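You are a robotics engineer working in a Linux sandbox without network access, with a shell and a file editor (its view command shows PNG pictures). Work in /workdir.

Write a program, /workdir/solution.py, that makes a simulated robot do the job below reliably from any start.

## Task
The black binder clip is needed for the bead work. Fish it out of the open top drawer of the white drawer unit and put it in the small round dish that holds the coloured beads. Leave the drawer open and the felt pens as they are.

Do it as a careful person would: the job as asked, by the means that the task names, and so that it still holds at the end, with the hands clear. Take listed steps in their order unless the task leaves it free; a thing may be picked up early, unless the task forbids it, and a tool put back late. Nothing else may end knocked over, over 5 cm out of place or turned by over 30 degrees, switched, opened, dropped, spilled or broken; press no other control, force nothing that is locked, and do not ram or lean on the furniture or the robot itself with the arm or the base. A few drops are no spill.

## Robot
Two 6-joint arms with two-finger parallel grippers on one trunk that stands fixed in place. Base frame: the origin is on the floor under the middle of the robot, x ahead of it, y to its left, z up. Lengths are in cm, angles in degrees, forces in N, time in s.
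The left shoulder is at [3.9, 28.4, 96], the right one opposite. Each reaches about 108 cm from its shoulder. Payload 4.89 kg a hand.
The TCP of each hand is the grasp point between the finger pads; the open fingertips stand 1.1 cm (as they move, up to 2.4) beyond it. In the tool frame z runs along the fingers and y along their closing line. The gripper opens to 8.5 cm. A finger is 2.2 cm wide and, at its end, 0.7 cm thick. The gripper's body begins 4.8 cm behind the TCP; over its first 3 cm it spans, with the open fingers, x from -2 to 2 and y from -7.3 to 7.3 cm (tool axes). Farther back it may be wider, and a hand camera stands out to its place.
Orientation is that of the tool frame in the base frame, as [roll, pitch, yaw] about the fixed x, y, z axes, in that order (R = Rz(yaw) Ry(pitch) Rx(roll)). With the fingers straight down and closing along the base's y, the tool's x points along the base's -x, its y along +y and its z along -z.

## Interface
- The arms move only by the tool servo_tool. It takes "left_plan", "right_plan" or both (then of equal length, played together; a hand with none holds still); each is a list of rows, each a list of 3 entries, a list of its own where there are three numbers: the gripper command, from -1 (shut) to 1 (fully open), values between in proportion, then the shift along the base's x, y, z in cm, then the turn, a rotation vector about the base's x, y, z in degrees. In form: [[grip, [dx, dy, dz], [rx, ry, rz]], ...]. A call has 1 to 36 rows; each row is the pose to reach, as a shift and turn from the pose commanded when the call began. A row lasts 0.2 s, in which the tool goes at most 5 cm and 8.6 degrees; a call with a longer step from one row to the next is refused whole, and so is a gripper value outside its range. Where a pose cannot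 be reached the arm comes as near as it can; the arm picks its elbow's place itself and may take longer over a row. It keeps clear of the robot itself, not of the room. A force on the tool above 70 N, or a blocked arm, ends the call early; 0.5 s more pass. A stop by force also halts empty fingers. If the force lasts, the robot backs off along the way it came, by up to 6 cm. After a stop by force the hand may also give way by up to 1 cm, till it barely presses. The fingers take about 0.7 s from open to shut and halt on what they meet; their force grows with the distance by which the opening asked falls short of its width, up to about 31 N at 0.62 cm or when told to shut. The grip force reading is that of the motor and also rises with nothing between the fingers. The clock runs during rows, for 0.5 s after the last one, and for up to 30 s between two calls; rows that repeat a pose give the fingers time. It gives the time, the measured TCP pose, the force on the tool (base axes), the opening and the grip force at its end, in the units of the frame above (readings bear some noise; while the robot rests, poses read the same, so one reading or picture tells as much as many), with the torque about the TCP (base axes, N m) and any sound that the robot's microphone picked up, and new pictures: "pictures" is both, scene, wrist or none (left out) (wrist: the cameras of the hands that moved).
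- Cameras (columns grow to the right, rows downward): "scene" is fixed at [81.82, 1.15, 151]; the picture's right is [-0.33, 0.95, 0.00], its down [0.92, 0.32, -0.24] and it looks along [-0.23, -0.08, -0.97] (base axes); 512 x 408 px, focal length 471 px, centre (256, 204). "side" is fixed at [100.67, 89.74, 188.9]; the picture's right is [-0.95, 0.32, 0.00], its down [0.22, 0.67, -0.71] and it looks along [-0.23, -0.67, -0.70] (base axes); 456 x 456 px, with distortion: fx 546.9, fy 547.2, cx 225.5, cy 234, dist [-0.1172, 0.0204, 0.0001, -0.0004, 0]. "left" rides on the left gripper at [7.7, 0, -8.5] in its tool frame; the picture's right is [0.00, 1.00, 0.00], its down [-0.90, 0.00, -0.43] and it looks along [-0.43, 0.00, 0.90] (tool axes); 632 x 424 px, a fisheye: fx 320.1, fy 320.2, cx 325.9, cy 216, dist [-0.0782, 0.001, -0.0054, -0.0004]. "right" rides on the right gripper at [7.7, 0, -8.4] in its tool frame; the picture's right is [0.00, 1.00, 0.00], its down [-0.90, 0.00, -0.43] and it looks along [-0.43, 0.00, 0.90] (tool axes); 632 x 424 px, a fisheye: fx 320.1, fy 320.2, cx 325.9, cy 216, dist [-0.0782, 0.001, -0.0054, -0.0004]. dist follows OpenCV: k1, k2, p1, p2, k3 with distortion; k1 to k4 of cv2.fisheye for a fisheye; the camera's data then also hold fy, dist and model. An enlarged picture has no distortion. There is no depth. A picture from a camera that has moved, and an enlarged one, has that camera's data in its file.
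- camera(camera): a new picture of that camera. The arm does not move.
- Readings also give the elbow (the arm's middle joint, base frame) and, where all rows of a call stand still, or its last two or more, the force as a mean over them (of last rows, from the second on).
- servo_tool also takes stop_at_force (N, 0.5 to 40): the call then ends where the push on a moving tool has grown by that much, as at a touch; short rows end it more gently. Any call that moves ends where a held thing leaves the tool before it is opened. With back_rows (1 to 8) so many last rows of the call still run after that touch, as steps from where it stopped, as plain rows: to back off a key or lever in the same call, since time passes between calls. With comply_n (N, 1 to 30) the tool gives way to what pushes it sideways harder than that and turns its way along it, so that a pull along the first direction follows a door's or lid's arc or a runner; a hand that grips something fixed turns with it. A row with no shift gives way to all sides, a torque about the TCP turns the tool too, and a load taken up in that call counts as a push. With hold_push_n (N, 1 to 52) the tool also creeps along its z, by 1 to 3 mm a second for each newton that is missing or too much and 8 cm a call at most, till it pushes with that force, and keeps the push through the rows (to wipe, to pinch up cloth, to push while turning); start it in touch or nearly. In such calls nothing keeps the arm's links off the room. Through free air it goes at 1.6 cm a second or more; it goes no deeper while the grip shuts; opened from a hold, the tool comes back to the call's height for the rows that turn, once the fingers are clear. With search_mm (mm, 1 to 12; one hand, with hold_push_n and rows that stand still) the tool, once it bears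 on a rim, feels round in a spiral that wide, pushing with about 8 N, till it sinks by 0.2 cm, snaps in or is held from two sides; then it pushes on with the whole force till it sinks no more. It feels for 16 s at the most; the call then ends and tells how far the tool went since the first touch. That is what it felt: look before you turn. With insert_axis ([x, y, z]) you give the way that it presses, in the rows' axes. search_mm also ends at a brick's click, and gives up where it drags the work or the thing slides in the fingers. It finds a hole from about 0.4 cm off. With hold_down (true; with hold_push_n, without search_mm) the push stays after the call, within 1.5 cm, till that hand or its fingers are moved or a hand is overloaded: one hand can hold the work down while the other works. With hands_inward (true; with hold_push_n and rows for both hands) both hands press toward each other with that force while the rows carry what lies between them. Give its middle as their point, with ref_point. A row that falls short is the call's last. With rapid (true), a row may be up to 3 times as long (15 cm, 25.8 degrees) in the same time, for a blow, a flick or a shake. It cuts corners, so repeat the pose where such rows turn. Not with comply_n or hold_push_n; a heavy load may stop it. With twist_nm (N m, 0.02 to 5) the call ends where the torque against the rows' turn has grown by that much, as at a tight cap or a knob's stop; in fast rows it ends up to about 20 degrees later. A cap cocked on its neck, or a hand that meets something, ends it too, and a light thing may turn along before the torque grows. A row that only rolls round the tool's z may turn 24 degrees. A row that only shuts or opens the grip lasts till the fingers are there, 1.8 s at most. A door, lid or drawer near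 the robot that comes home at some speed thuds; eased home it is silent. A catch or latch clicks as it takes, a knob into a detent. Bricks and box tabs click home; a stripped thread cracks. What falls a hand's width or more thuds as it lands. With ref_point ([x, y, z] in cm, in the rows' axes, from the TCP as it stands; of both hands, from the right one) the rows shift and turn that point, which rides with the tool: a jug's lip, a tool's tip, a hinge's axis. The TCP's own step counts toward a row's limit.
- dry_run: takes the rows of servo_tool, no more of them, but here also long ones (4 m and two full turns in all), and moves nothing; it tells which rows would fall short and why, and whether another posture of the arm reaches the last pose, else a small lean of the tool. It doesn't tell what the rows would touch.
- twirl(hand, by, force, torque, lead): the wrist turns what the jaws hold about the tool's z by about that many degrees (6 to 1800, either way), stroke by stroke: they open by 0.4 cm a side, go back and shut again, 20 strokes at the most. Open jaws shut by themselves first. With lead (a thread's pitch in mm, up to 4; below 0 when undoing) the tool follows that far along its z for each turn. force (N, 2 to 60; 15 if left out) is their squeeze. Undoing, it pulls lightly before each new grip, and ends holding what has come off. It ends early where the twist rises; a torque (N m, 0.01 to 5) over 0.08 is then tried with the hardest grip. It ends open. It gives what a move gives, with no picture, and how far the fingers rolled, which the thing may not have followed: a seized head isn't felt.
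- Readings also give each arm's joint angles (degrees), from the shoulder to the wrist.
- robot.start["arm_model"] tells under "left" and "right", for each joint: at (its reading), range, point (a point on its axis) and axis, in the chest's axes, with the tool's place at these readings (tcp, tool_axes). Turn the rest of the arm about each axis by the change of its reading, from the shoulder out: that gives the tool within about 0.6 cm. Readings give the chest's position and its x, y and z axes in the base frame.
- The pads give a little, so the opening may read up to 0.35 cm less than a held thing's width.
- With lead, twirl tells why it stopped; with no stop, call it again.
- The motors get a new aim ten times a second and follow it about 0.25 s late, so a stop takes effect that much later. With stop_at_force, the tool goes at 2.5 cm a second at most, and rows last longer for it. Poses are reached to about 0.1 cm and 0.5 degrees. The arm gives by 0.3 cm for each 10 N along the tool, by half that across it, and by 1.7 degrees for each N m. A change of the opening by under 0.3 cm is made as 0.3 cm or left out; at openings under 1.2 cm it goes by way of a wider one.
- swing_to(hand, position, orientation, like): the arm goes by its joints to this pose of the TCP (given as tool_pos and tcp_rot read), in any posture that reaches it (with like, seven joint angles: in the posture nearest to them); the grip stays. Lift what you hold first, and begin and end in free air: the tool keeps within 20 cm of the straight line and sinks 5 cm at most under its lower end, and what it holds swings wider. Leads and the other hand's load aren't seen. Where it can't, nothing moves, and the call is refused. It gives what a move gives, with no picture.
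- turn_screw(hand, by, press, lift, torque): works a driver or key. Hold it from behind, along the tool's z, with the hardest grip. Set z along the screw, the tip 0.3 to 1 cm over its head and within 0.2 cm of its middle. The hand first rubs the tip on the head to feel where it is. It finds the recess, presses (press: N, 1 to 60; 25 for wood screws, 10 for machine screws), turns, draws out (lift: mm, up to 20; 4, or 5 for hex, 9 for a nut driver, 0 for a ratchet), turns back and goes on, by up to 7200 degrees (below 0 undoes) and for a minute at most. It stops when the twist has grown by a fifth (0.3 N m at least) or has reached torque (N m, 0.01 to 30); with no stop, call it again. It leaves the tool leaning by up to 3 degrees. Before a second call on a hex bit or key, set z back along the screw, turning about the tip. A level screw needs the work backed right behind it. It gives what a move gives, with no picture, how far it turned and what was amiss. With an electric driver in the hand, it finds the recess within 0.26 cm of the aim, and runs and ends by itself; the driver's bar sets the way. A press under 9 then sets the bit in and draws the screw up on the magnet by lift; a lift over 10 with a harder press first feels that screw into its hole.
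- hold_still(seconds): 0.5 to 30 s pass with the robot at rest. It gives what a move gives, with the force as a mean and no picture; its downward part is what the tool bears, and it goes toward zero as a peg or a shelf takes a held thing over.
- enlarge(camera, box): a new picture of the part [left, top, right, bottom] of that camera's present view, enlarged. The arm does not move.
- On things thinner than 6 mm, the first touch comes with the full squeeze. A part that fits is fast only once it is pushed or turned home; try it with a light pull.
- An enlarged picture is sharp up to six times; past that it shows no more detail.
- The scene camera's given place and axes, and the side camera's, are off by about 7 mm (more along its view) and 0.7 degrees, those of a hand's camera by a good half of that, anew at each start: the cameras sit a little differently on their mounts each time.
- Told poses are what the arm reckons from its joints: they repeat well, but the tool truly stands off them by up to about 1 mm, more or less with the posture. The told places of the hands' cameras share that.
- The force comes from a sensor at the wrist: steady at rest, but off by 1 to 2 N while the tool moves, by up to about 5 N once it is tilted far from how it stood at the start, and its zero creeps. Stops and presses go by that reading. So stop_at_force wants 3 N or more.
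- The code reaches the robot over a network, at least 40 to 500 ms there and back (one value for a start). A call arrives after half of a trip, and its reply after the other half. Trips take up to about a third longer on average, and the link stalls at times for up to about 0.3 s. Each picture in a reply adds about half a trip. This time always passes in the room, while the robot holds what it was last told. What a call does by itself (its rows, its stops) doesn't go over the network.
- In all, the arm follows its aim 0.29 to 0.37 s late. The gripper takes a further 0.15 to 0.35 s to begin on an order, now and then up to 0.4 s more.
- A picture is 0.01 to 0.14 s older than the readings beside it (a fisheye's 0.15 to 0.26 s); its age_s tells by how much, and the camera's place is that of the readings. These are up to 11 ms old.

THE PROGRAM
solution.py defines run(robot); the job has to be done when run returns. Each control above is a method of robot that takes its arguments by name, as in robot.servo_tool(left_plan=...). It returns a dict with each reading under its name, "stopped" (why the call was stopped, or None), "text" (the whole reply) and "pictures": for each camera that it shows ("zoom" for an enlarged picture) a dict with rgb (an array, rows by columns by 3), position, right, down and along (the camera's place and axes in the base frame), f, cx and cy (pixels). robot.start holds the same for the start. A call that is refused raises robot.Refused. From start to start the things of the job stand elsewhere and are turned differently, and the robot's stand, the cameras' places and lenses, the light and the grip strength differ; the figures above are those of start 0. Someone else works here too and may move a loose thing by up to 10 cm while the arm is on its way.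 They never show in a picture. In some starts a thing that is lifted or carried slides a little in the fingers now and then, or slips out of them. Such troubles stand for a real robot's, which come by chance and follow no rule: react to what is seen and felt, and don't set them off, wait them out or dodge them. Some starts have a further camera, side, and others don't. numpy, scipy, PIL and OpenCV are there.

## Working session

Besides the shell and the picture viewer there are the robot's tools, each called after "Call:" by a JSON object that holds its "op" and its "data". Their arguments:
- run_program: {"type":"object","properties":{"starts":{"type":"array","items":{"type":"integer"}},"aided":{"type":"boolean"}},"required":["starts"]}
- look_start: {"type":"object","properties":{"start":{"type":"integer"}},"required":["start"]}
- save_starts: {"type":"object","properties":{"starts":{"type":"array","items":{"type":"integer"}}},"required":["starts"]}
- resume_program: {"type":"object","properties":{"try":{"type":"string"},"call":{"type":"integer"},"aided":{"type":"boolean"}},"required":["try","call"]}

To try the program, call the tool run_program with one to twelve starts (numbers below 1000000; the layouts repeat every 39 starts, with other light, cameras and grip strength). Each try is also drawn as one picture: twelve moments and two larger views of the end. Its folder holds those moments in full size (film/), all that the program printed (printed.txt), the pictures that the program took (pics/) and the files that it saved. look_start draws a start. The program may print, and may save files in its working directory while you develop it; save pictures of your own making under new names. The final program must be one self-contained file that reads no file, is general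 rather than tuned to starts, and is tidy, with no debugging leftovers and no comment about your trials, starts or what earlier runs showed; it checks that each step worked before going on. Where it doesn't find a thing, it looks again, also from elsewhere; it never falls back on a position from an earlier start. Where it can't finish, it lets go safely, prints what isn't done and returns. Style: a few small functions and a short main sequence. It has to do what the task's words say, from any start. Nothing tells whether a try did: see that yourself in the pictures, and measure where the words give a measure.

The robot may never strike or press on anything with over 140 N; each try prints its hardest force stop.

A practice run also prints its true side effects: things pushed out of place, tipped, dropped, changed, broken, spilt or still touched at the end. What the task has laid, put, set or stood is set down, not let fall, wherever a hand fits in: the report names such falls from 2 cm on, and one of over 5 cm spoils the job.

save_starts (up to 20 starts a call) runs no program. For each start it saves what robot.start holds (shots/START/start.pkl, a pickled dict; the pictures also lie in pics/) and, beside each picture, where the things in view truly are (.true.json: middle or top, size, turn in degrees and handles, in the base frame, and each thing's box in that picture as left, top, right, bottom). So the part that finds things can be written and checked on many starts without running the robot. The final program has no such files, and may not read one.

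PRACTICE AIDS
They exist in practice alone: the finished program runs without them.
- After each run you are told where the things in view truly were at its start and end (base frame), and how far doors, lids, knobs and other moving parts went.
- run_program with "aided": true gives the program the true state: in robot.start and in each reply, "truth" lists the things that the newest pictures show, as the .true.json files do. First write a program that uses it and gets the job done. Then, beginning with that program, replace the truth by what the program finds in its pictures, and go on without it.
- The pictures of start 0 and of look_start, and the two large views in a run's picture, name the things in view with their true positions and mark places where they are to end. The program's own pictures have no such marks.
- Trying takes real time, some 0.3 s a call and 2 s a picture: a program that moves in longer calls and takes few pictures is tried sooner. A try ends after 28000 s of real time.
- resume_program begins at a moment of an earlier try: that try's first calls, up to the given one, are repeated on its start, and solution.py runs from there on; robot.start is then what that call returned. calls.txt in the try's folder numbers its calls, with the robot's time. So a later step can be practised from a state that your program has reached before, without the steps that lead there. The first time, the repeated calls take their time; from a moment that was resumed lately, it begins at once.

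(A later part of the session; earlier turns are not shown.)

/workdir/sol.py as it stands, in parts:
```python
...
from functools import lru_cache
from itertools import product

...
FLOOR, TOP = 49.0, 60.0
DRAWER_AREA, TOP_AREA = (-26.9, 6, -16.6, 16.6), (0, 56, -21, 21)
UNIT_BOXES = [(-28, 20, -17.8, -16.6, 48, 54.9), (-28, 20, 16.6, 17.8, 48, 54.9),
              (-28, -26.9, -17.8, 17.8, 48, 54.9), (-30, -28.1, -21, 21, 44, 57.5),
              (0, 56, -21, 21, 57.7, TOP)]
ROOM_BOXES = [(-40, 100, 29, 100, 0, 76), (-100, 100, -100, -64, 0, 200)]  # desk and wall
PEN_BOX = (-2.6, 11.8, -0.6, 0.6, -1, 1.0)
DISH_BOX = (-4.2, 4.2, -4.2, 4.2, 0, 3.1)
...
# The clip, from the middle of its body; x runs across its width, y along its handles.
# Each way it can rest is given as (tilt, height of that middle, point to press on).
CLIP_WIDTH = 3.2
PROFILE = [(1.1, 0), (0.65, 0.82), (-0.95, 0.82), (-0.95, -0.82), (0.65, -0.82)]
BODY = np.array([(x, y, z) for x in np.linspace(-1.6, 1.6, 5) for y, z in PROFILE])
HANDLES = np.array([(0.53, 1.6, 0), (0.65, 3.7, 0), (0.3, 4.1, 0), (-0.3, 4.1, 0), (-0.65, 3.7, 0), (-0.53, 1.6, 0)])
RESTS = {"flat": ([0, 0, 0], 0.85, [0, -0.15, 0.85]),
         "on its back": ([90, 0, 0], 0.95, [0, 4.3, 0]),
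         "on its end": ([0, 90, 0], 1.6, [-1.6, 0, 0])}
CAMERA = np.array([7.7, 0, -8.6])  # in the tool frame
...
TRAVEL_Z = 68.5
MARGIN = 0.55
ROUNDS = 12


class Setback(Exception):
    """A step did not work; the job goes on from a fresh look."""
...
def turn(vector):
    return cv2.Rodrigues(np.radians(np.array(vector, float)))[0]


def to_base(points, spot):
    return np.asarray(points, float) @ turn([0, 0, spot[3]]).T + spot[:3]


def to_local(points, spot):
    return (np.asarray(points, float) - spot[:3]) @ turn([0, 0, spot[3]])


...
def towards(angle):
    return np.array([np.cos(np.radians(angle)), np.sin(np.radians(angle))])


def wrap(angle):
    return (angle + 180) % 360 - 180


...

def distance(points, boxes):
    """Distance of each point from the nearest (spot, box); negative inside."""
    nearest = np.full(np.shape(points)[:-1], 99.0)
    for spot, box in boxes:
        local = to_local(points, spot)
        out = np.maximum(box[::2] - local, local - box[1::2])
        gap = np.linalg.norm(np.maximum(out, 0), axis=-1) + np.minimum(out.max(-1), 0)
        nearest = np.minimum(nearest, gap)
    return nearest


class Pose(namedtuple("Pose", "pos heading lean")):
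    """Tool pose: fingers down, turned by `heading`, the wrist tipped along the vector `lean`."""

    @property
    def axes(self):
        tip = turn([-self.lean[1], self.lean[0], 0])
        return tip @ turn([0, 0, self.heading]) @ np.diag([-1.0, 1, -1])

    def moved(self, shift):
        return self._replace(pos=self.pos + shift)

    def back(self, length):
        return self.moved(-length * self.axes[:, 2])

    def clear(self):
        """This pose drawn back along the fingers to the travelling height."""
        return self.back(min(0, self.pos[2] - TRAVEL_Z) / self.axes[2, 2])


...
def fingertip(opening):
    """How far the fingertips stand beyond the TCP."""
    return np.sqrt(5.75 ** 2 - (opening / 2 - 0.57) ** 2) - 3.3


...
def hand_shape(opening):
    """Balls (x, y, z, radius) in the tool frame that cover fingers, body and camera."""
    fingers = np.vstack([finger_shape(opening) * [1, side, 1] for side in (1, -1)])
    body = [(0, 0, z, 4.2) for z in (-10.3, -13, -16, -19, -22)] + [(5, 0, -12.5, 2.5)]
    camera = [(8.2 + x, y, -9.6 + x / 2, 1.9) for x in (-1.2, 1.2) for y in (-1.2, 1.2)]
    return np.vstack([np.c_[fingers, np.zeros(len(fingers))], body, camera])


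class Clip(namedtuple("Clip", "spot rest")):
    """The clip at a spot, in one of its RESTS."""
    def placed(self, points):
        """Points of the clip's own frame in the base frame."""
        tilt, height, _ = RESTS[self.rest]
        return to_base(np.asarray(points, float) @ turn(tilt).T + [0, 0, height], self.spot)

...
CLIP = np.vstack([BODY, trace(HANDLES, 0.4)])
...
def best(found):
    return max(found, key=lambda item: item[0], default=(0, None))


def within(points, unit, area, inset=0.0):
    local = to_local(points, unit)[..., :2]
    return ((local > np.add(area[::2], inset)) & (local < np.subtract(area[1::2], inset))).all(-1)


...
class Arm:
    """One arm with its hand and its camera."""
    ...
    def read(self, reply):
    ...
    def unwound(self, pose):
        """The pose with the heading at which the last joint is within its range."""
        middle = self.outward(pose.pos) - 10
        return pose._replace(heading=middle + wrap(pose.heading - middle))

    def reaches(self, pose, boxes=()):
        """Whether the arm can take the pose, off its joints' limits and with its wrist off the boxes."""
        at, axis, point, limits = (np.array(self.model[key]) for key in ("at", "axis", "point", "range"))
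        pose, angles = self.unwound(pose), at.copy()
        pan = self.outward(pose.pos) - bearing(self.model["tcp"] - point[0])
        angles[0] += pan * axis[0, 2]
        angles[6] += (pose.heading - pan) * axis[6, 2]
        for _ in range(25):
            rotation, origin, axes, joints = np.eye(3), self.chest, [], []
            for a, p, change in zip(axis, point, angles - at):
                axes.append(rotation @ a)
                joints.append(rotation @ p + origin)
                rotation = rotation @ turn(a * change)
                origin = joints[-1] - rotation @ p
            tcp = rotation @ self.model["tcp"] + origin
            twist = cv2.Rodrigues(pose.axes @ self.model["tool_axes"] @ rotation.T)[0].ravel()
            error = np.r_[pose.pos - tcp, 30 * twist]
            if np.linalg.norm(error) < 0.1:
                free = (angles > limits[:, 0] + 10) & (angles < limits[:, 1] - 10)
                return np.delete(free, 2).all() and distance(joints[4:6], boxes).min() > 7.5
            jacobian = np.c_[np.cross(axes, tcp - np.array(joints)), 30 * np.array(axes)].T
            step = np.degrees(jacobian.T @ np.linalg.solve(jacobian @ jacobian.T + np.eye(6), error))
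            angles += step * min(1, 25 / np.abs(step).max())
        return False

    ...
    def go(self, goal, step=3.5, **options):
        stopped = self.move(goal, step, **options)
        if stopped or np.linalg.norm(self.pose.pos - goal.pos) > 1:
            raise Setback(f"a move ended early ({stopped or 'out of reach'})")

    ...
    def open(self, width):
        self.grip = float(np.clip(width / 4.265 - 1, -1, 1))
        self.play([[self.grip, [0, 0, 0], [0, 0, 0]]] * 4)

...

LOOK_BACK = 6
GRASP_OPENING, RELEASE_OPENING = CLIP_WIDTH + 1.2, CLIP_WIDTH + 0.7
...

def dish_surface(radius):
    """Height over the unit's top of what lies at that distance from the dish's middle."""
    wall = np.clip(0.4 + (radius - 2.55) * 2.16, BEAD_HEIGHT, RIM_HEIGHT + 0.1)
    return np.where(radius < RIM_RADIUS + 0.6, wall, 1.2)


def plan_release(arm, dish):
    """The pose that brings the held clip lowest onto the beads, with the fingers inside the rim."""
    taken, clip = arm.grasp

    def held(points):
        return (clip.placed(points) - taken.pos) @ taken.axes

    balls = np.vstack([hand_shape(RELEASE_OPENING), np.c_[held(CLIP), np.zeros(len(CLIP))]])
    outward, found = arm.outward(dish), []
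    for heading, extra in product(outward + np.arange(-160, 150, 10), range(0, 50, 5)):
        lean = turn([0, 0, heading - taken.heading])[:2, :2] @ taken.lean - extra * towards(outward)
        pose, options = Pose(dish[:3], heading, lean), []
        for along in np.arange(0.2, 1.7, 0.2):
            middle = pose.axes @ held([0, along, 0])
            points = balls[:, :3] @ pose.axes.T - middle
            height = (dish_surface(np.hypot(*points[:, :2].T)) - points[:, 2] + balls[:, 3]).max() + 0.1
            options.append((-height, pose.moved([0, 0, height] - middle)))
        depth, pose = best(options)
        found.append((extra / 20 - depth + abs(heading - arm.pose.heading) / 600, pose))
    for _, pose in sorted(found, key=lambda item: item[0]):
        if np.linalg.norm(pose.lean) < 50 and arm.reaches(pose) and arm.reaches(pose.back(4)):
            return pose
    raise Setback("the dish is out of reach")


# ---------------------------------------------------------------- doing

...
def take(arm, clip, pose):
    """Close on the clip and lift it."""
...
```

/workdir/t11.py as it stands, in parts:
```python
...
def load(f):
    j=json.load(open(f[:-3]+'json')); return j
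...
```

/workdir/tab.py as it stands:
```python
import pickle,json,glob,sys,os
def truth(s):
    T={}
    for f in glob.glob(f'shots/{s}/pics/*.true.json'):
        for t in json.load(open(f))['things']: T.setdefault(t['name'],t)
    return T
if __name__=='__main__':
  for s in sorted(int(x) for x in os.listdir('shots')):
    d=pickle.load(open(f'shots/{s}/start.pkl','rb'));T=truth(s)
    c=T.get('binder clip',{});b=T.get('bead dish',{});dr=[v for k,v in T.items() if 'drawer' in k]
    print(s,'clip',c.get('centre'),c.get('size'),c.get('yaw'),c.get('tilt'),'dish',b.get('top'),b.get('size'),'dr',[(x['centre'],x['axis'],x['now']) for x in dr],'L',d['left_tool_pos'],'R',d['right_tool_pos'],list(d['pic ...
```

Call:
{"op": "resume_program", "data": {"try": "009_start3", "call": 23, "aided": true}}

```text
start 3: the program crashed; ended at 58 s after 9 calls; force stops 0; side effects: unit drawer3 was changed; unit drawer3 is still touched; picture: runs/012_start3/film.png
truly, at the start (base frame, cm): binder clip middle [45.7, -58.1, 49.9], turned 82.0 degrees; bead dish top [68.9, -84.6, 60.4], turned 40.0 degrees; top drawer unit drawer middle [50.1, -43.0, 50.3], slid to 30.0 (shut 0.0, open 45.5); eraser middle [91.2, -29.0, 75.6], turned -105.0 degrees; brown felt pen cap middle [49.8, -42.0, 49.5], turned 145.0 degrees
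truly, at the end (base frame, cm): binder clip middle [50.4, -58.2, 49.9], turned 82.0 degrees; bead dish top [68.9, -84.6, 60.4], turned 40.0 degrees; top drawer unit drawer middle [47.9, -40.8, 50.3], slid to 33.11 (shut 0.0, open 45.5); brown felt pen cap middle [47.6, -39.8, 49.5], turned 145.0 degrees; teal felt pen cap middle [45.5, -37.7, 49.5], turned 145.0 degrees; purple felt pen cap middle [43.3, -35.6, 49.5], turned 145.0 degrees; orange felt pen cap middle [41.2, -33.4, 49.5], turned 145.0 degrees; brown felt pen middle [50.9, -36.4, 49.5], turned 146.0 degrees; pink felt pen cap middle [39.1, -31.3, 49.5], turned 145.0 degrees; teal felt pen middle [48.8, -34.2, 49.5], turned 146.0 degrees; purple felt pen middle [46.7, -32.1, 49.5], turned 146.0 degrees; orange felt pen middle [44.5, -30.0, 49.5], turned 146.0 degrees; pink felt pen middle [42.4, -27.9, 49.5], turned 146.0 degrees; eraser middle [72.1, -48.1, 49.6], turned -128.0 degrees; winter sticker book middle [75.7, -55.8, 60.5], turned -131.0 degrees; cover of the winter sticker book middle [75.7, -55.8, 61.0], turned to -0.0 degrees (shut 0.0, open 183.0)
truly, parts that move: top drawer unit drawer slides from 0 (shut) to 455 (open) mm: 300 at the start, 300 to 331.1 on the way, 331.1 at the end; cover of the winter sticker book turns from 0 (shut) to 183 (open) degrees: -0 at the start, -0 to -0 on the way, -0 at the end; middle drawer unit drawer slides from 0 (shut) to 455 (open) mm: 0 at the start, 0 to 0 on the way, 0 at the end
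{'stopped': None, 'text': "right hand would fall short: row 2 (row 2: the arm would meet the robot's body; short by 5.3 cm and 0.0 degrees; no clear posture reaches the last pose from here; it does with the tool turned by [-15.0, 0.0, 0.0] degrees about the base axes)", 'right hand would fall short': "row 2 (row 2: the arm would meet the robot's body; short by 5.3 cm and 0.0 degrees; no clear posture reaches the last pose from here; it does with the tool turned by [-15.0, 0.0, 0.0] degrees about the base axes)", 'pictures': {}} True
{'stopped': None, 'text': "right hand would fall short: row 1, 2 (row 1: the arm would meet the robot's body; short by 2.3 cm and 1.0 degrees; no clear posture reaches the last pose from here; it does with the tool turned by [-21.0, 21.0, 0.0] degrees about the base axes)", 'right hand would fall short': "row 1, 2 (row 1: the arm would meet the robot's body; short by 2.3 cm and 1.0 degrees; no clear posture reaches the last pose from here; it does with the tool turned by [-21.0, 21.0, 0.0] degrees about the base axes)", 'pictures': {}} True
44.9 [ 34.71 -16.8   70.41] 3.0 [0.3, 0.7, 0.1] 
48.3 [ -5.95 -17.23  68.49] 3.0 [0.2, 0.3, 0.3] 
50.4 [ -5.99 -17.23  59.24] 3.0 [0.5, 0.7, 0.5] 
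53.0 [ -5.99 -17.21  55.2 ] 3.0 [0.1, 0.3, 0.3] 
55.2 [ -6.01 -17.43  55.21] 1.22 [-5.3, -5.5, 0.8] 
[30.0]
57.9 [ -9.12 -17.43  55.21] 1.22 [-2.7, -8.4, 0.2] 
Traceback (most recent call last):
  File "solution.py", line 802, in run
    slide(0,12); arm.open(8.53); survey(arm,unit,-15,-1,0); survey(arm,unit,-22,-1,25)
    ~~~~~^^^^^^
  File "solution.py", line 801, in slide
    arm.go(arm.pose.moved(np.r_[(a-b)*towards(unit[3]),0]),.6); dr(); arm.open(3); arm.withdraw(); dr()
    ~~~~~~^^^^^^^^^^^^^^^^^^^^^^^^^^^^^^^^^^^^^^^^^^^^^^^^^^^^
  File "solution.py", line 401, in go
    raise Setback(f"a move ended early ({stopped or 'out of reach'})")
<run_path>.Setback: a move ended early (out of reach)
```

```bash
cd /workdir && cp sol.py sol_v2.py && python3 - <<'E'
s=open('sol.py').read()
a=s.index("def distance("); b=s.index("class Pose(")
s=s[:a]+'''def distance(points, boxes):
    """Distance of each point from the nearest (spot, box); negative inside."""
    spots, limits = (np.array(column, float) for column in zip(*boxes))
    x, y, z = np.moveaxis(np.asarray(points)[..., None, :] - spots[:, :3], -1, 0)
    cos, sin = towards(spots[:, 3])
    out = np.array([np.maximum(low - value, value - high) for value, low, high in
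                    zip((cos * x + sin * y, cos * y - sin * x, z), limits.T[::2], limits.T[1::2])])
    return (np.linalg.norm(np.maximum(out, 0), axis=0) + np.minimum(out.max(0), 0)).min(-1, initial=99)


'''+s[b:]
s=s.replace("distance(joints[4:6], boxes).min() > 7.5","(not boxes or distance(joints[4:6], boxes).min() > 7.5)")
s=s.replace('''# Each way it can rest is given as (tilt, height of that middle, point to press on).
''','''# Each way it can rest is given as (tilt, height of that middle, points to aim the fingers at).
''')
a=s.index("RESTS = "); b=s.index("\n\n",a)
s=s[:a]+'''RESTS = {"flat": ([0, 0, 0], 0.85, [(0, -0.15, 0.7), (0, 0.25, 0.7), (0, -0.55, 0.7), (0, 3, 0)]),
         "on its back": ([90, 0, 0], 0.95, [(0, 0.3, 0), (0.9, 0.3, 0), (-0.9, 0.3, 0), (0, 3, 0)]),
         "on its end": ([0, 90, 0], 1.6, [(-1, -0.15, 0), (0, 3, 0)])}'''+s[b:]
s=s.replace('''    @property
    def top(self):
        return self.placed(RESTS[self.rest][2])

''','')
s=s.replace('''PROFILE = [(1.1, 0), (0.65, 0.82), (-0.95, 0.82), (-0.95, -0.82), (0.65, -0.82)]
BODY = np.array([(x, y, z) for x in np.linspace(-1.6, 1.6, 5) for y, z in PROFILE])
''','''PROFILE = [(1.1, 0)] + list(product((0.65, 0.25, -0.15, -0.55, -0.95), (0.82, -0.82))) + [(-0.95, 0)]
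BODY = np.array([(x, y, z) for x in np.linspace(-1.6, 1.6, 9) for y, z in PROFILE])
''')
a=s.index("LOOK_BACK = 6"); b=s.index("def dish_surface(")
s=s[:a]+'''Grasp = namedtuple("Grasp", "cost pose width opening clip")
SQUARE = (90, -90), (0, -10, 10, -18, 18, -26, 26, -34, 34), (0, -4, 4, -8, 8)  # headings, pitches, rolls
ASKEW = range(0, 360, 15), range(-60, 61, 10), (0, -7, 7)


def hand_gap(pose, opening, boxes, backs=(0, 1, 2, 3.5, 5, 7, 10, 14)):
    """Least distance between the hand and the boxes while it comes in along its fingers."""
    balls = hand_shape(round(opening, 1))
    points = (balls[:, :3] - np.outer(backs, [0, 0, 1])[:, None]) @ pose.axes.T + pose.pos
    return (distance(points, boxes) - balls[:, 3]).min()


def pinch(clip, aim, heading, pitch, roll):
    """The grasp whose pads close on the point `aim` of the clip, the fingertips just off the floor, or None."""
    heading += clip.spot[3]
    pose = Pose(clip.placed(aim), heading, pitch * towards(heading) + roll * towards(heading + 90))
    axes = pose.axes
    x, y, z = ((clip.placed(CLIP) - pose.pos) @ axes).T
    swept = y[np.abs(x) < 1.55]
    middle, opening = (swept.min() + swept.max()) / 2, np.ptp(swept) + 1.2
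    corner = middle * axes[2, 1] - 1.1 * abs(axes[2, 0]) - (opening / 2 + 0.5) * abs(axes[2, 1])
    depth = min((pose.pos[2] + corner - clip.spot[2] - 0.28) / -axes[2, 2], 1.8)
    bite = np.minimum(1.1 - np.abs(x), depth - z)
    width = np.ptp(y[bite > 0.3]) if np.any(bite > 0.3) else 0
    if width < 1.1:
        return None
    firm = np.ptp(y[bite > 0.6]) if np.any(bite > 0.6) else 0
    slant = np.abs(np.sin(np.radians(2 * (heading - clip.spot[3]))))
    cost = (pitch / 30) ** 2 + (roll / 6) ** 2 + 1.5 * slant + np.ptp(swept) - width + 0.7 * (width - firm)
    return Grasp(cost, pose.moved(axes @ [0, middle, depth - fingertip(width)]), width, opening, clip)


def look_back(grasp, boxes):
    """How far back from a grasp the hand camera has the clip in sight, or None."""
    for length in (6, 11, 16):
        eye = grasp.pose.back(length).pos + grasp.pose.axes @ CAMERA
        if distance(np.linspace(grasp.clip.placed([0, 0, 0]), eye, 40)[6:], boxes).min() > 0.8:
            return length
    return None


def grasps(arm, clip, aims, angles, boxes):
    """The grasps that have room and are in reach, the best first."""
    found = []
    for (rank, aim), heading, pitch, roll in product(enumerate(aims), *angles):
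        grasp = pinch(clip, aim, heading, pitch, roll)
        if grasp and hand_gap(grasp.pose, grasp.opening, boxes, (0,)) > MARGIN:
            gap = hand_gap(grasp.pose, grasp.opening, boxes)
            swing = abs(arm.unwound(grasp.pose).heading - arm.outward(clip.spot)) / 300
            if gap > MARGIN and look_back(grasp, boxes):
                found.append(grasp._replace(cost=grasp.cost + 3 * max(0, 1.4 - gap) + swing + 0.4 * (rank > 0)))
    for grasp in sorted(found, key=lambda g: g.cost):
        if arm.reaches(grasp.pose, boxes):
            yield grasp


def plan_grasp(arm, clip, boxes):
    """A grasp of the flat clip's body by its two ends, or None where there is no room for one."""
    if clip.rest != "flat":
        return None
    return next((g for g in grasps(arm, clip, RESTS["flat"][2][:3], SQUARE, boxes) if g.width > 3), None)


def carried(grasp, pose, points):
    """Where points of the grasped clip are when the hand is at a pose."""
    return (grasp.clip.placed(points) - grasp.pose.pos) @ grasp.pose.axes @ pose.axes.T + pose.pos


def tipped_over(grasp, side):
    """The grasp's pose, leaning so that an upright clip falls flat when it is let go."""
    across = np.diff(grasp.clip.placed([(0, 0, 0), (0, 0, side)]), axis=0)[0, :2]
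    pose = grasp.pose._replace(lean=grasp.pose.lean + 48 * across)
    fingers = hand_shape(round(grasp.opening, 1))[:, :3] @ pose.axes.T + pose.pos
    lowest = min(carried(grasp, pose, CLIP)[:, 2].min(), fingers[:, 2].min() - 0.2)
    return pose.moved([0, 0, grasp.clip.spot[2] + 0.08 - lowest])


def put_places(arm, unit, grasp, boxes):
    """Poses for laying the grasped clip flat in the open, on the same surface, the roomiest first."""
    area = DRAWER_AREA if grasp.clip.spot[2] < TOP else TOP_AREA
    shifts = np.array([(x, y, 0) for x, y in product(np.arange(-21, 22, 1.5), repeat=2)])
    shifts = shifts[within(grasp.clip.spot[:3] + shifts, unit, area, 5)]
    columns = grasp.clip.spot[:3] + shifts[:, None] + np.outer([0.5, 5, 9.5], [0, 0, 1])
    room = (distance(columns, boxes) - [0, 1.5, 2.5]).min(1) - 0.08 * np.linalg.norm(shifts, axis=1)
    for shift, side in product(shifts[np.argsort(-room)[:25]], (1, -1)):
        pose = tipped_over(grasp, side).moved(shift)
        if (np.linalg.norm(pose.lean) < 62 and distance(carried(grasp, pose, CLIP), boxes).min() > 1
                and hand_gap(pose, grasp.opening, boxes) > 1 and arm.reaches(pose, boxes)):
            yield pose


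def plan_shift(arm, unit, clip, boxes):
    """Any grasp that holds the clip, and the pose for laying it down where it is easy to take."""
    for grasp in islice(grasps(arm, clip, RESTS[clip.rest][2], ASKEW, boxes), 30):
        for pose in put_places(arm, unit, grasp, boxes):
            return grasp, pose
    raise Setback("the hand does not fit round the clip")


'''+s[b:]
s=s.replace("from itertools import product","from itertools import islice, product")
a=s.index("def plan_release("); b=s.index("# ---------------------------------------------------------------- doing")
s=s[:a]+'''def plan_release(arm, dish):
    """The pose that brings the held clip lowest onto the beads, with the fingers inside the rim."""
    grasp, outward, found = arm.grasp, arm.outward(dish), []
    hand = hand_shape(RELEASE_OPENING)
    radii = np.r_[hand[:, 3], np.zeros(len(CLIP))]
    for heading, extra in product(outward + np.arange(-160, 150, 10), range(0, 50, 5)):
        lean = turn([0, 0, heading - grasp.pose.heading])[:2, :2] @ grasp.pose.lean - extra * towards(outward)
        pose, options = Pose(np.zeros(3), heading, lean), []
        shape = np.vstack([hand[:, :3] @ pose.axes.T, carried(grasp, pose, CLIP)])
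        for middle in carried(grasp, pose, np.outer(np.arange(0.2, 1.7, 0.2), [0, 1, 0])):
            points = shape - middle
            height = (dish_surface(np.hypot(*points[:, :2].T)) - points[:, 2] + radii).max() + 0.1
            options.append((-height, pose.moved(dish[:3] + [0, 0, height] - middle)))
        depth, pose = best(options)
        found.append((extra / 20 - depth + abs(heading - arm.pose.heading) / 600, pose))
    for _, pose in sorted(found, key=lambda item: item[0]):
        if np.linalg.norm(pose.lean) < 50 and arm.reaches(pose):
            return pose
    raise Setback("the dish is out of reach")


'''+s[b:]
s=s.replace("CLIP_WIDTH = 3.2\n","").replace("MARGIN = 0.55\n","MARGIN = 0.55\nRELEASE_OPENING = 3.9\n")
open('sol.py','w').write(s)
E
cat > t7.py <<'E'
import sol,pickle,time,sys,numpy as np
from sol import *
from tab import truth
from dist import unit as tu
class R: pass
def tunit(s):
    o,y,Rm=tu(s)
    if s%39==5: o=np.array([85.,5])
    return np.array([*(o+Rm@[.35,0]),0,y])
def tclip(c): return np.array([*to_base([0,-1.62,0],np.array([*c['centre'],c['yaw']]))[:2],c['centre'][2]-.9,c['yaw']])
def desc(arm,g,boxes): p=g.pose; h=p.heading; return 'sk %d p %.0f r %.0f w %.1f op %.1f gap %.1f c %.1f'%(round(wrap(2*(h-g.clip.spot[3]-90))/2),p.lean@towards(h),p.lean@towards(h+90),g.width,g.opening,hand_gap(p,g.opening,boxes),g.cost)
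class FakeRobot:
    def dry_run(s,**k): return {'text':''}
def trial(job):
    s,mode,seed=job; rng=np.random.default_rng(seed)
    r=FakeRobot(); r.start=pickle.load(open(f'shots/{s}/start.pkl','rb')); arm=Arm(r,'right'); T=truth(s); u=tunit(s)
    dish=np.array([*T['bead dish']['top'][:2],60,0])
    boxes=[(dish,DISH_BOX)]+[(u,b) for b in ROOM_BOXES+UNIT_BOXES]+[(np.array([*to_base([-22.5+3*i,.5,49],u),u[3]+90]),PEN_BOX) for i in range(5)]
    while True:
        spot=tclip(T['binder clip']); spot[2]=49; rest='flat'
        if mode=='moved': spot[:2]+=rng.uniform(4,10)*towards(rng.uniform(0,360))
        if mode=='fell': spot=np.array([*to_base([rng.uniform(-26,2),rng.uniform(-16,16),49],u),rng.uniform(0,360)]); rest=list(RESTS)[seed%3]
        clip=Clip(spot,rest)
        if mode=='start' or (distance(clip.placed(CLIP),boxes).min()>0.05 and within(spot[:3],u,(-26.9,20,-16.6,16.6))): break
    t=time.time(); out='%s %d %s'%(to_local(spot[:3],u)[:2].round(),wrap(spot[3]-u[3]),rest)
    for k in range(3):
      try:
        g=plan_grasp(arm,clip,boxes)
        if g:
            out+=' [G %s]'%desc(arm,g,boxes)
            if mode=='start':
                arm.pose=arm.unwound(g.pose); arm.grasp=g; p=plan_release(arm,dish); n=np.diff(carried(g,p,[(0,0,0),(0,0,1)]),axis=0)[0]
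                out+=' rel h %d lean %.0f low %.2f incl %.0f'%(p.heading,np.linalg.norm(p.lean),carried(g,p,CLIP)[:,2].min(),np.degrees(np.arccos(min(1,n[2]))))
            break
        g,p=plan_shift(arm,u,clip,boxes); out+=' [S %s]'%desc(arm,g,boxes)
        spot=np.array([*carried(g,p,[0,0,0])[:2],49,spot[3]]); clip=Clip(spot,'flat'); out+=' ->%s'%to_local(spot[:3],u)[:2].round()
      except Setback as e: out+=' FAIL %s'%e; break
    else: out+=' FAIL tight'
    return '%d %s %.0fs'%(s,out,time.time()-t)
if __name__=='__main__':
  from multiprocessing import Pool
  mode=sys.argv[1]; n=int(sys.argv[2])
  for l in Pool().imap(trial,[(i%39,mode,i) for i in range(n)]): print(l,flush=True)
E
export OMP_NUM_THREADS=1; python3 t7.py start 39 > o_start.txt; cat o_start.txt | cut -c1-200; python3 t7.py moved 156 > o_moved.txt; grep -c "\[S" o_moved.txt; grep FAIL o_moved.txt
```

```text
0 [-14. -12.] 129 flat [G sk 0 p 34 r 4 w 3.2 op 4.5 gap 1.4 c 1.9] rel h 111 lean 34 low 61.70 incl 0 0s
1 [-4. -0.] 165 flat [S sk -90 p -10 r -0 w 5.1 op 6.3 gap 2.1 c 2.7] ->[-8. -6.] [G sk 0 p -10 r -0 w 3.2 op 4.4 gap 1.5 c 0.3] rel h 27 lean 25 low 61.70 incl 15 4s
2 [-13.  -9.] 87 flat [G sk 0 p 0 r 0 w 3.2 op 4.4 gap 2.1 c 0.1] rel h -7 lean 0 low 61.83 incl 0 0s
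3 [ -1. -13.] 127 flat [S sk -90 p 60 r -7 w 1.7 op 6.4 gap 0.7 c 11.3] ->[-9. -9.] [G sk 0 p 0 r 0 w 3.2 op 4.4 gap 2.8 c 0.0] rel h -4 lean 0 low 61.83 incl 0 2s
4 [-26.  -9.] -90 flat [S sk 0 p 10 r 0 w 1.3 op 2.5 gap 2.5 c 1.5] ->[-18.  -9.] [G sk 0 p 10 r 0 w 3.2 op 4.4 gap 2.0 c 0.2] rel h 1 lean 10 low 61.76 incl 0 2s
5 [ -9. -12.] -143 flat [G sk 0 p -18 r -0 w 3.2 op 4.4 gap 1.4 c 0.6] rel h -39 lean 18 low 61.70 incl 0 1s
6 [-15.  -6.] 125 flat [G sk 0 p -10 r 0 w 3.2 op 4.4 gap 0.8 c 2.3] rel h 36 lean 10 low 62.19 incl 0 0s
7 [-22. -12.] -49 flat [G sk 0 p 26 r 0 w 3.2 op 4.4 gap 1.3 c 1.1] rel h 123 lean 26 low 61.70 incl 0 1s
8 [ -5. -10.] -22 flat [G sk 0 p -26 r 8 w 3.2 op 4.6 gap 0.9 c 5.0] rel h 64 lean 27 low 61.70 incl 0 0s
9 [-7. -8.] -158 flat [G sk 0 p 10 r 4 w 3.2 op 4.5 gap 1.4 c 1.0] rel h 111 lean 11 low 61.76 incl 0 0s
10 [-4. -4.] -116 flat [G sk 0 p -10 r -0 w 3.2 op 4.4 gap 1.5 c 0.3] rel h -22 lean 10 low 61.76 incl 0 0s
11 [-13. -11.] -147 flat [G sk 0 p 0 r 0 w 3.2 op 4.4 gap 1.8 c 0.3] rel h -57 lean 0 low 61.83 incl 0 0s
12 [-7.  7.] -156 flat [S sk -90 p -10 r 0 w 5.1 op 6.3 gap 1.4 c 2.7] ->[-8. -6.] [G sk 0 p 10 r -0 w 3.2 op 4.4 gap 1.9 c 0.4] rel h 112 lean 10 low 61.76 incl 0 3s
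13 [-21. -11.] -28 flat [G sk 0 p 26 r -4 w 3.2 op 4.5 gap 1.4 c 1.4] rel h 91 lean 26 low 61.70 incl 0 0s
14 [-15. -15.] 76 flat [S sk -75 p 10 r -0 w 5.4 op 6.6 gap 1.4 c 4.0] ->[-15.  -9.] [G sk 0 p 0 r 0 w 3.2 op 4.4 gap 2.1 c 0.2] rel h -12 lean 0 low 61.83 incl 0 2s
15 [-9. -9.] 99 flat [G sk 0 p 0 r 0 w 3.2 op 4.4 gap 2.2 c 0.1] rel h 7 lean 0 low 61.83 incl 0 0s
16 [-14. -14.] -85 flat [S sk -90 p 10 r 0 w 5.1 op 6.3 gap 1.3 c 3.1] ->[-14.  -9.] [G sk 0 p 0 r 0 w 3.2 op 4.4 gap 1.7 c 0.1] rel h 1 lean 0 low 61.83 incl 0 2s
17 [-22.  -7.] -73 flat [G sk 0 p 0 r 0 w 3.2 op 4.4 gap 1.4 c 0.1] rel h 13 lean 0 low 61.83 incl 0 1s
18 [-20.  -8.] -63 flat [G sk 0 p 10 r 0 w 3.2 op 4.4 gap 2.8 c 0.1] rel h -134 lean 20 low 61.73 incl 10 1s
19 [-6. -5.] 100 flat [G sk 0 p 0 r 0 w 3.2 op 4.4 gap 2.0 c 0.1] rel h -97 lean 0 low 61.83 incl 0 0s
20 [ -6. -11.] 103 flat [G sk 0 p -0 r 4 w 3.2 op 4.5 gap 0.8 c 2.4] rel h 17 lean 4 low 61.78 incl 0 0s
21 [-3.  6.] 63 flat [G sk 0 p -26 r -0 w 3.2 op 4.4 gap 2.0 c 1.0] rel h -28 lean 26 low 61.70 incl 0 0s
22 [ -9. -14.] 36 flat [S sk 0 p -10 r 0 w 1.3 op 2.5 gap 1.5 c 1.7] ->[-9. -8.] [G sk 0 p 0 r 0 w 3.2 op 4.4 gap 2.8 c 0.3] rel h -55 lean 0 low 61.83 incl 0 2s
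23 [-3.  8.] 48 flat [G sk 0 p 34 r 4 w 3.2 op 4.5 gap 1.5 c 2.6] rel h 139 lean 34 low 61.70 incl 0 0s
24 [-24. -10.] -63 flat [G sk 0 p 26 r -8 w 3.2 op 4.6 gap 0.6 c 6.2] rel h -45 lean 27 low 61.70 incl 0 0s
25 [-22. -12.] -133 flat [G sk 0 p 10 r -8 w 3.2 op 4.6 gap 0.6 c 5.4] rel h -66 lean 13 low 61.70 incl 0 1s
26 [-22.  -8.] -59 flat [G sk 0 p 18 r -0 w 3.2 op 4.4 gap 1.7 c 0.4] rel h 85 lean 18 low 61.70 incl 0 1s
27 [-22.  -7.] -147 flat [G sk 0 p 34 r 4 w 3.2 op 4.5 gap 1.4 c 2.7] rel h -56 lean 34 low 61.70 incl 0 0s
28 [-10. -11.] 13 flat [G sk 0 p 0 r 0 w 3.2 op 4.4 gap 2.9 c 0.3] rel h 22 lean 10 low 61.70 incl 10 1s
29 [-11. -10.] 50 flat [G sk 0 p 0 r 0 w 3.2 op 4.4 gap 1.7 c 0.2] rel h -40 lean 0 low 61.83 incl 0 0s
30 [-4.  4.] -124 flat [G sk 0 p -18 r 0 w 3.2 op 4.4 gap 1.6 c 0.6] rel h -34 lean 18 low 61.70 incl 0 0s
31 [-2. -1.] 104 flat [G sk 0 p -18 r 0 w 3.2 op 4.4 gap 1.3 c 0.7] rel h 14 lean 18 low 61.70 incl 0 0s
32 [-10.  -7.] 102 flat [G sk 0 p 0 r 0 w 3.2 op 4.4 gap 1.6 c 0.1] rel h 12 lean 0 low 61.83 incl 0 0s
33 [-3. -7.] -43 flat [G sk 0 p 34 r -4 w 3.2 op 4.5 gap 0.9 c 4.2] rel h -137 lean 34 low 61.79 incl 0 0s
34 [ -8. -12.] 117 flat [G sk 0 p 18 r 8 w 3.2 op 4.6 gap 0.7 c 4.9] rel h 107 lean 20 low 61.70 incl 0 0s
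35 [-12. -10.] -153 flat [G sk 0 p 0 r 0 w 3.2 op 4.4 gap 3.3 c 0.3] rel h 135 lean 0 low 61.83 incl 0 1s
36 [-14.  -8.] 24 flat [G sk 0 p 0 r 0 w 3.2 op 4.4 gap 3.8 c 0.3] rel h 28 lean 5 low 61.71 incl 5 1s
37 [-20. -10.] -163 flat [G sk 0 p -10 r -4 w 3.2 op 4.5 gap 1.5 c 0.9] rel h 111 lean 11 low 61.76 incl 0 0s
38 [-17. -10.] -102 flat [G sk 0 p 18 r -4 w 3.2 op 4.5 gap 1.4 c 1.5] rel h 159 lean 18 low 61.70 incl 0 0s
37
1 [ 3. -3.] 165 flat FAIL the hand does not fit round the clip 2s
21 [ 4. 10.] 63 flat FAIL the hand does not fit round the clip 1s
31 [6. 3.] 104 flat FAIL the hand does not fit round the clip 1s
3 [  3. -10.] 127 flat FAIL the hand does not fit round the clip 2s
33 [ 6. -7.] -43 flat FAIL the hand does not fit round the clip 1s
38 [-25. -13.] -102 flat FAIL the hand does not fit round the clip 2s
1 [5. 4.] 165 flat FAIL the hand does not fit round the clip 1s
12 [-1. 13.] -156 flat FAIL the hand does not fit round the clip 1s
21 [4. 5.] 63 flat FAIL the hand does not fit round the clip 1s
1 [ 5. -4.] 165 flat FAIL the hand does not fit round the clip 1s
16 [-24. -14.] -85 flat FAIL the hand does not fit round the clip 1s
```

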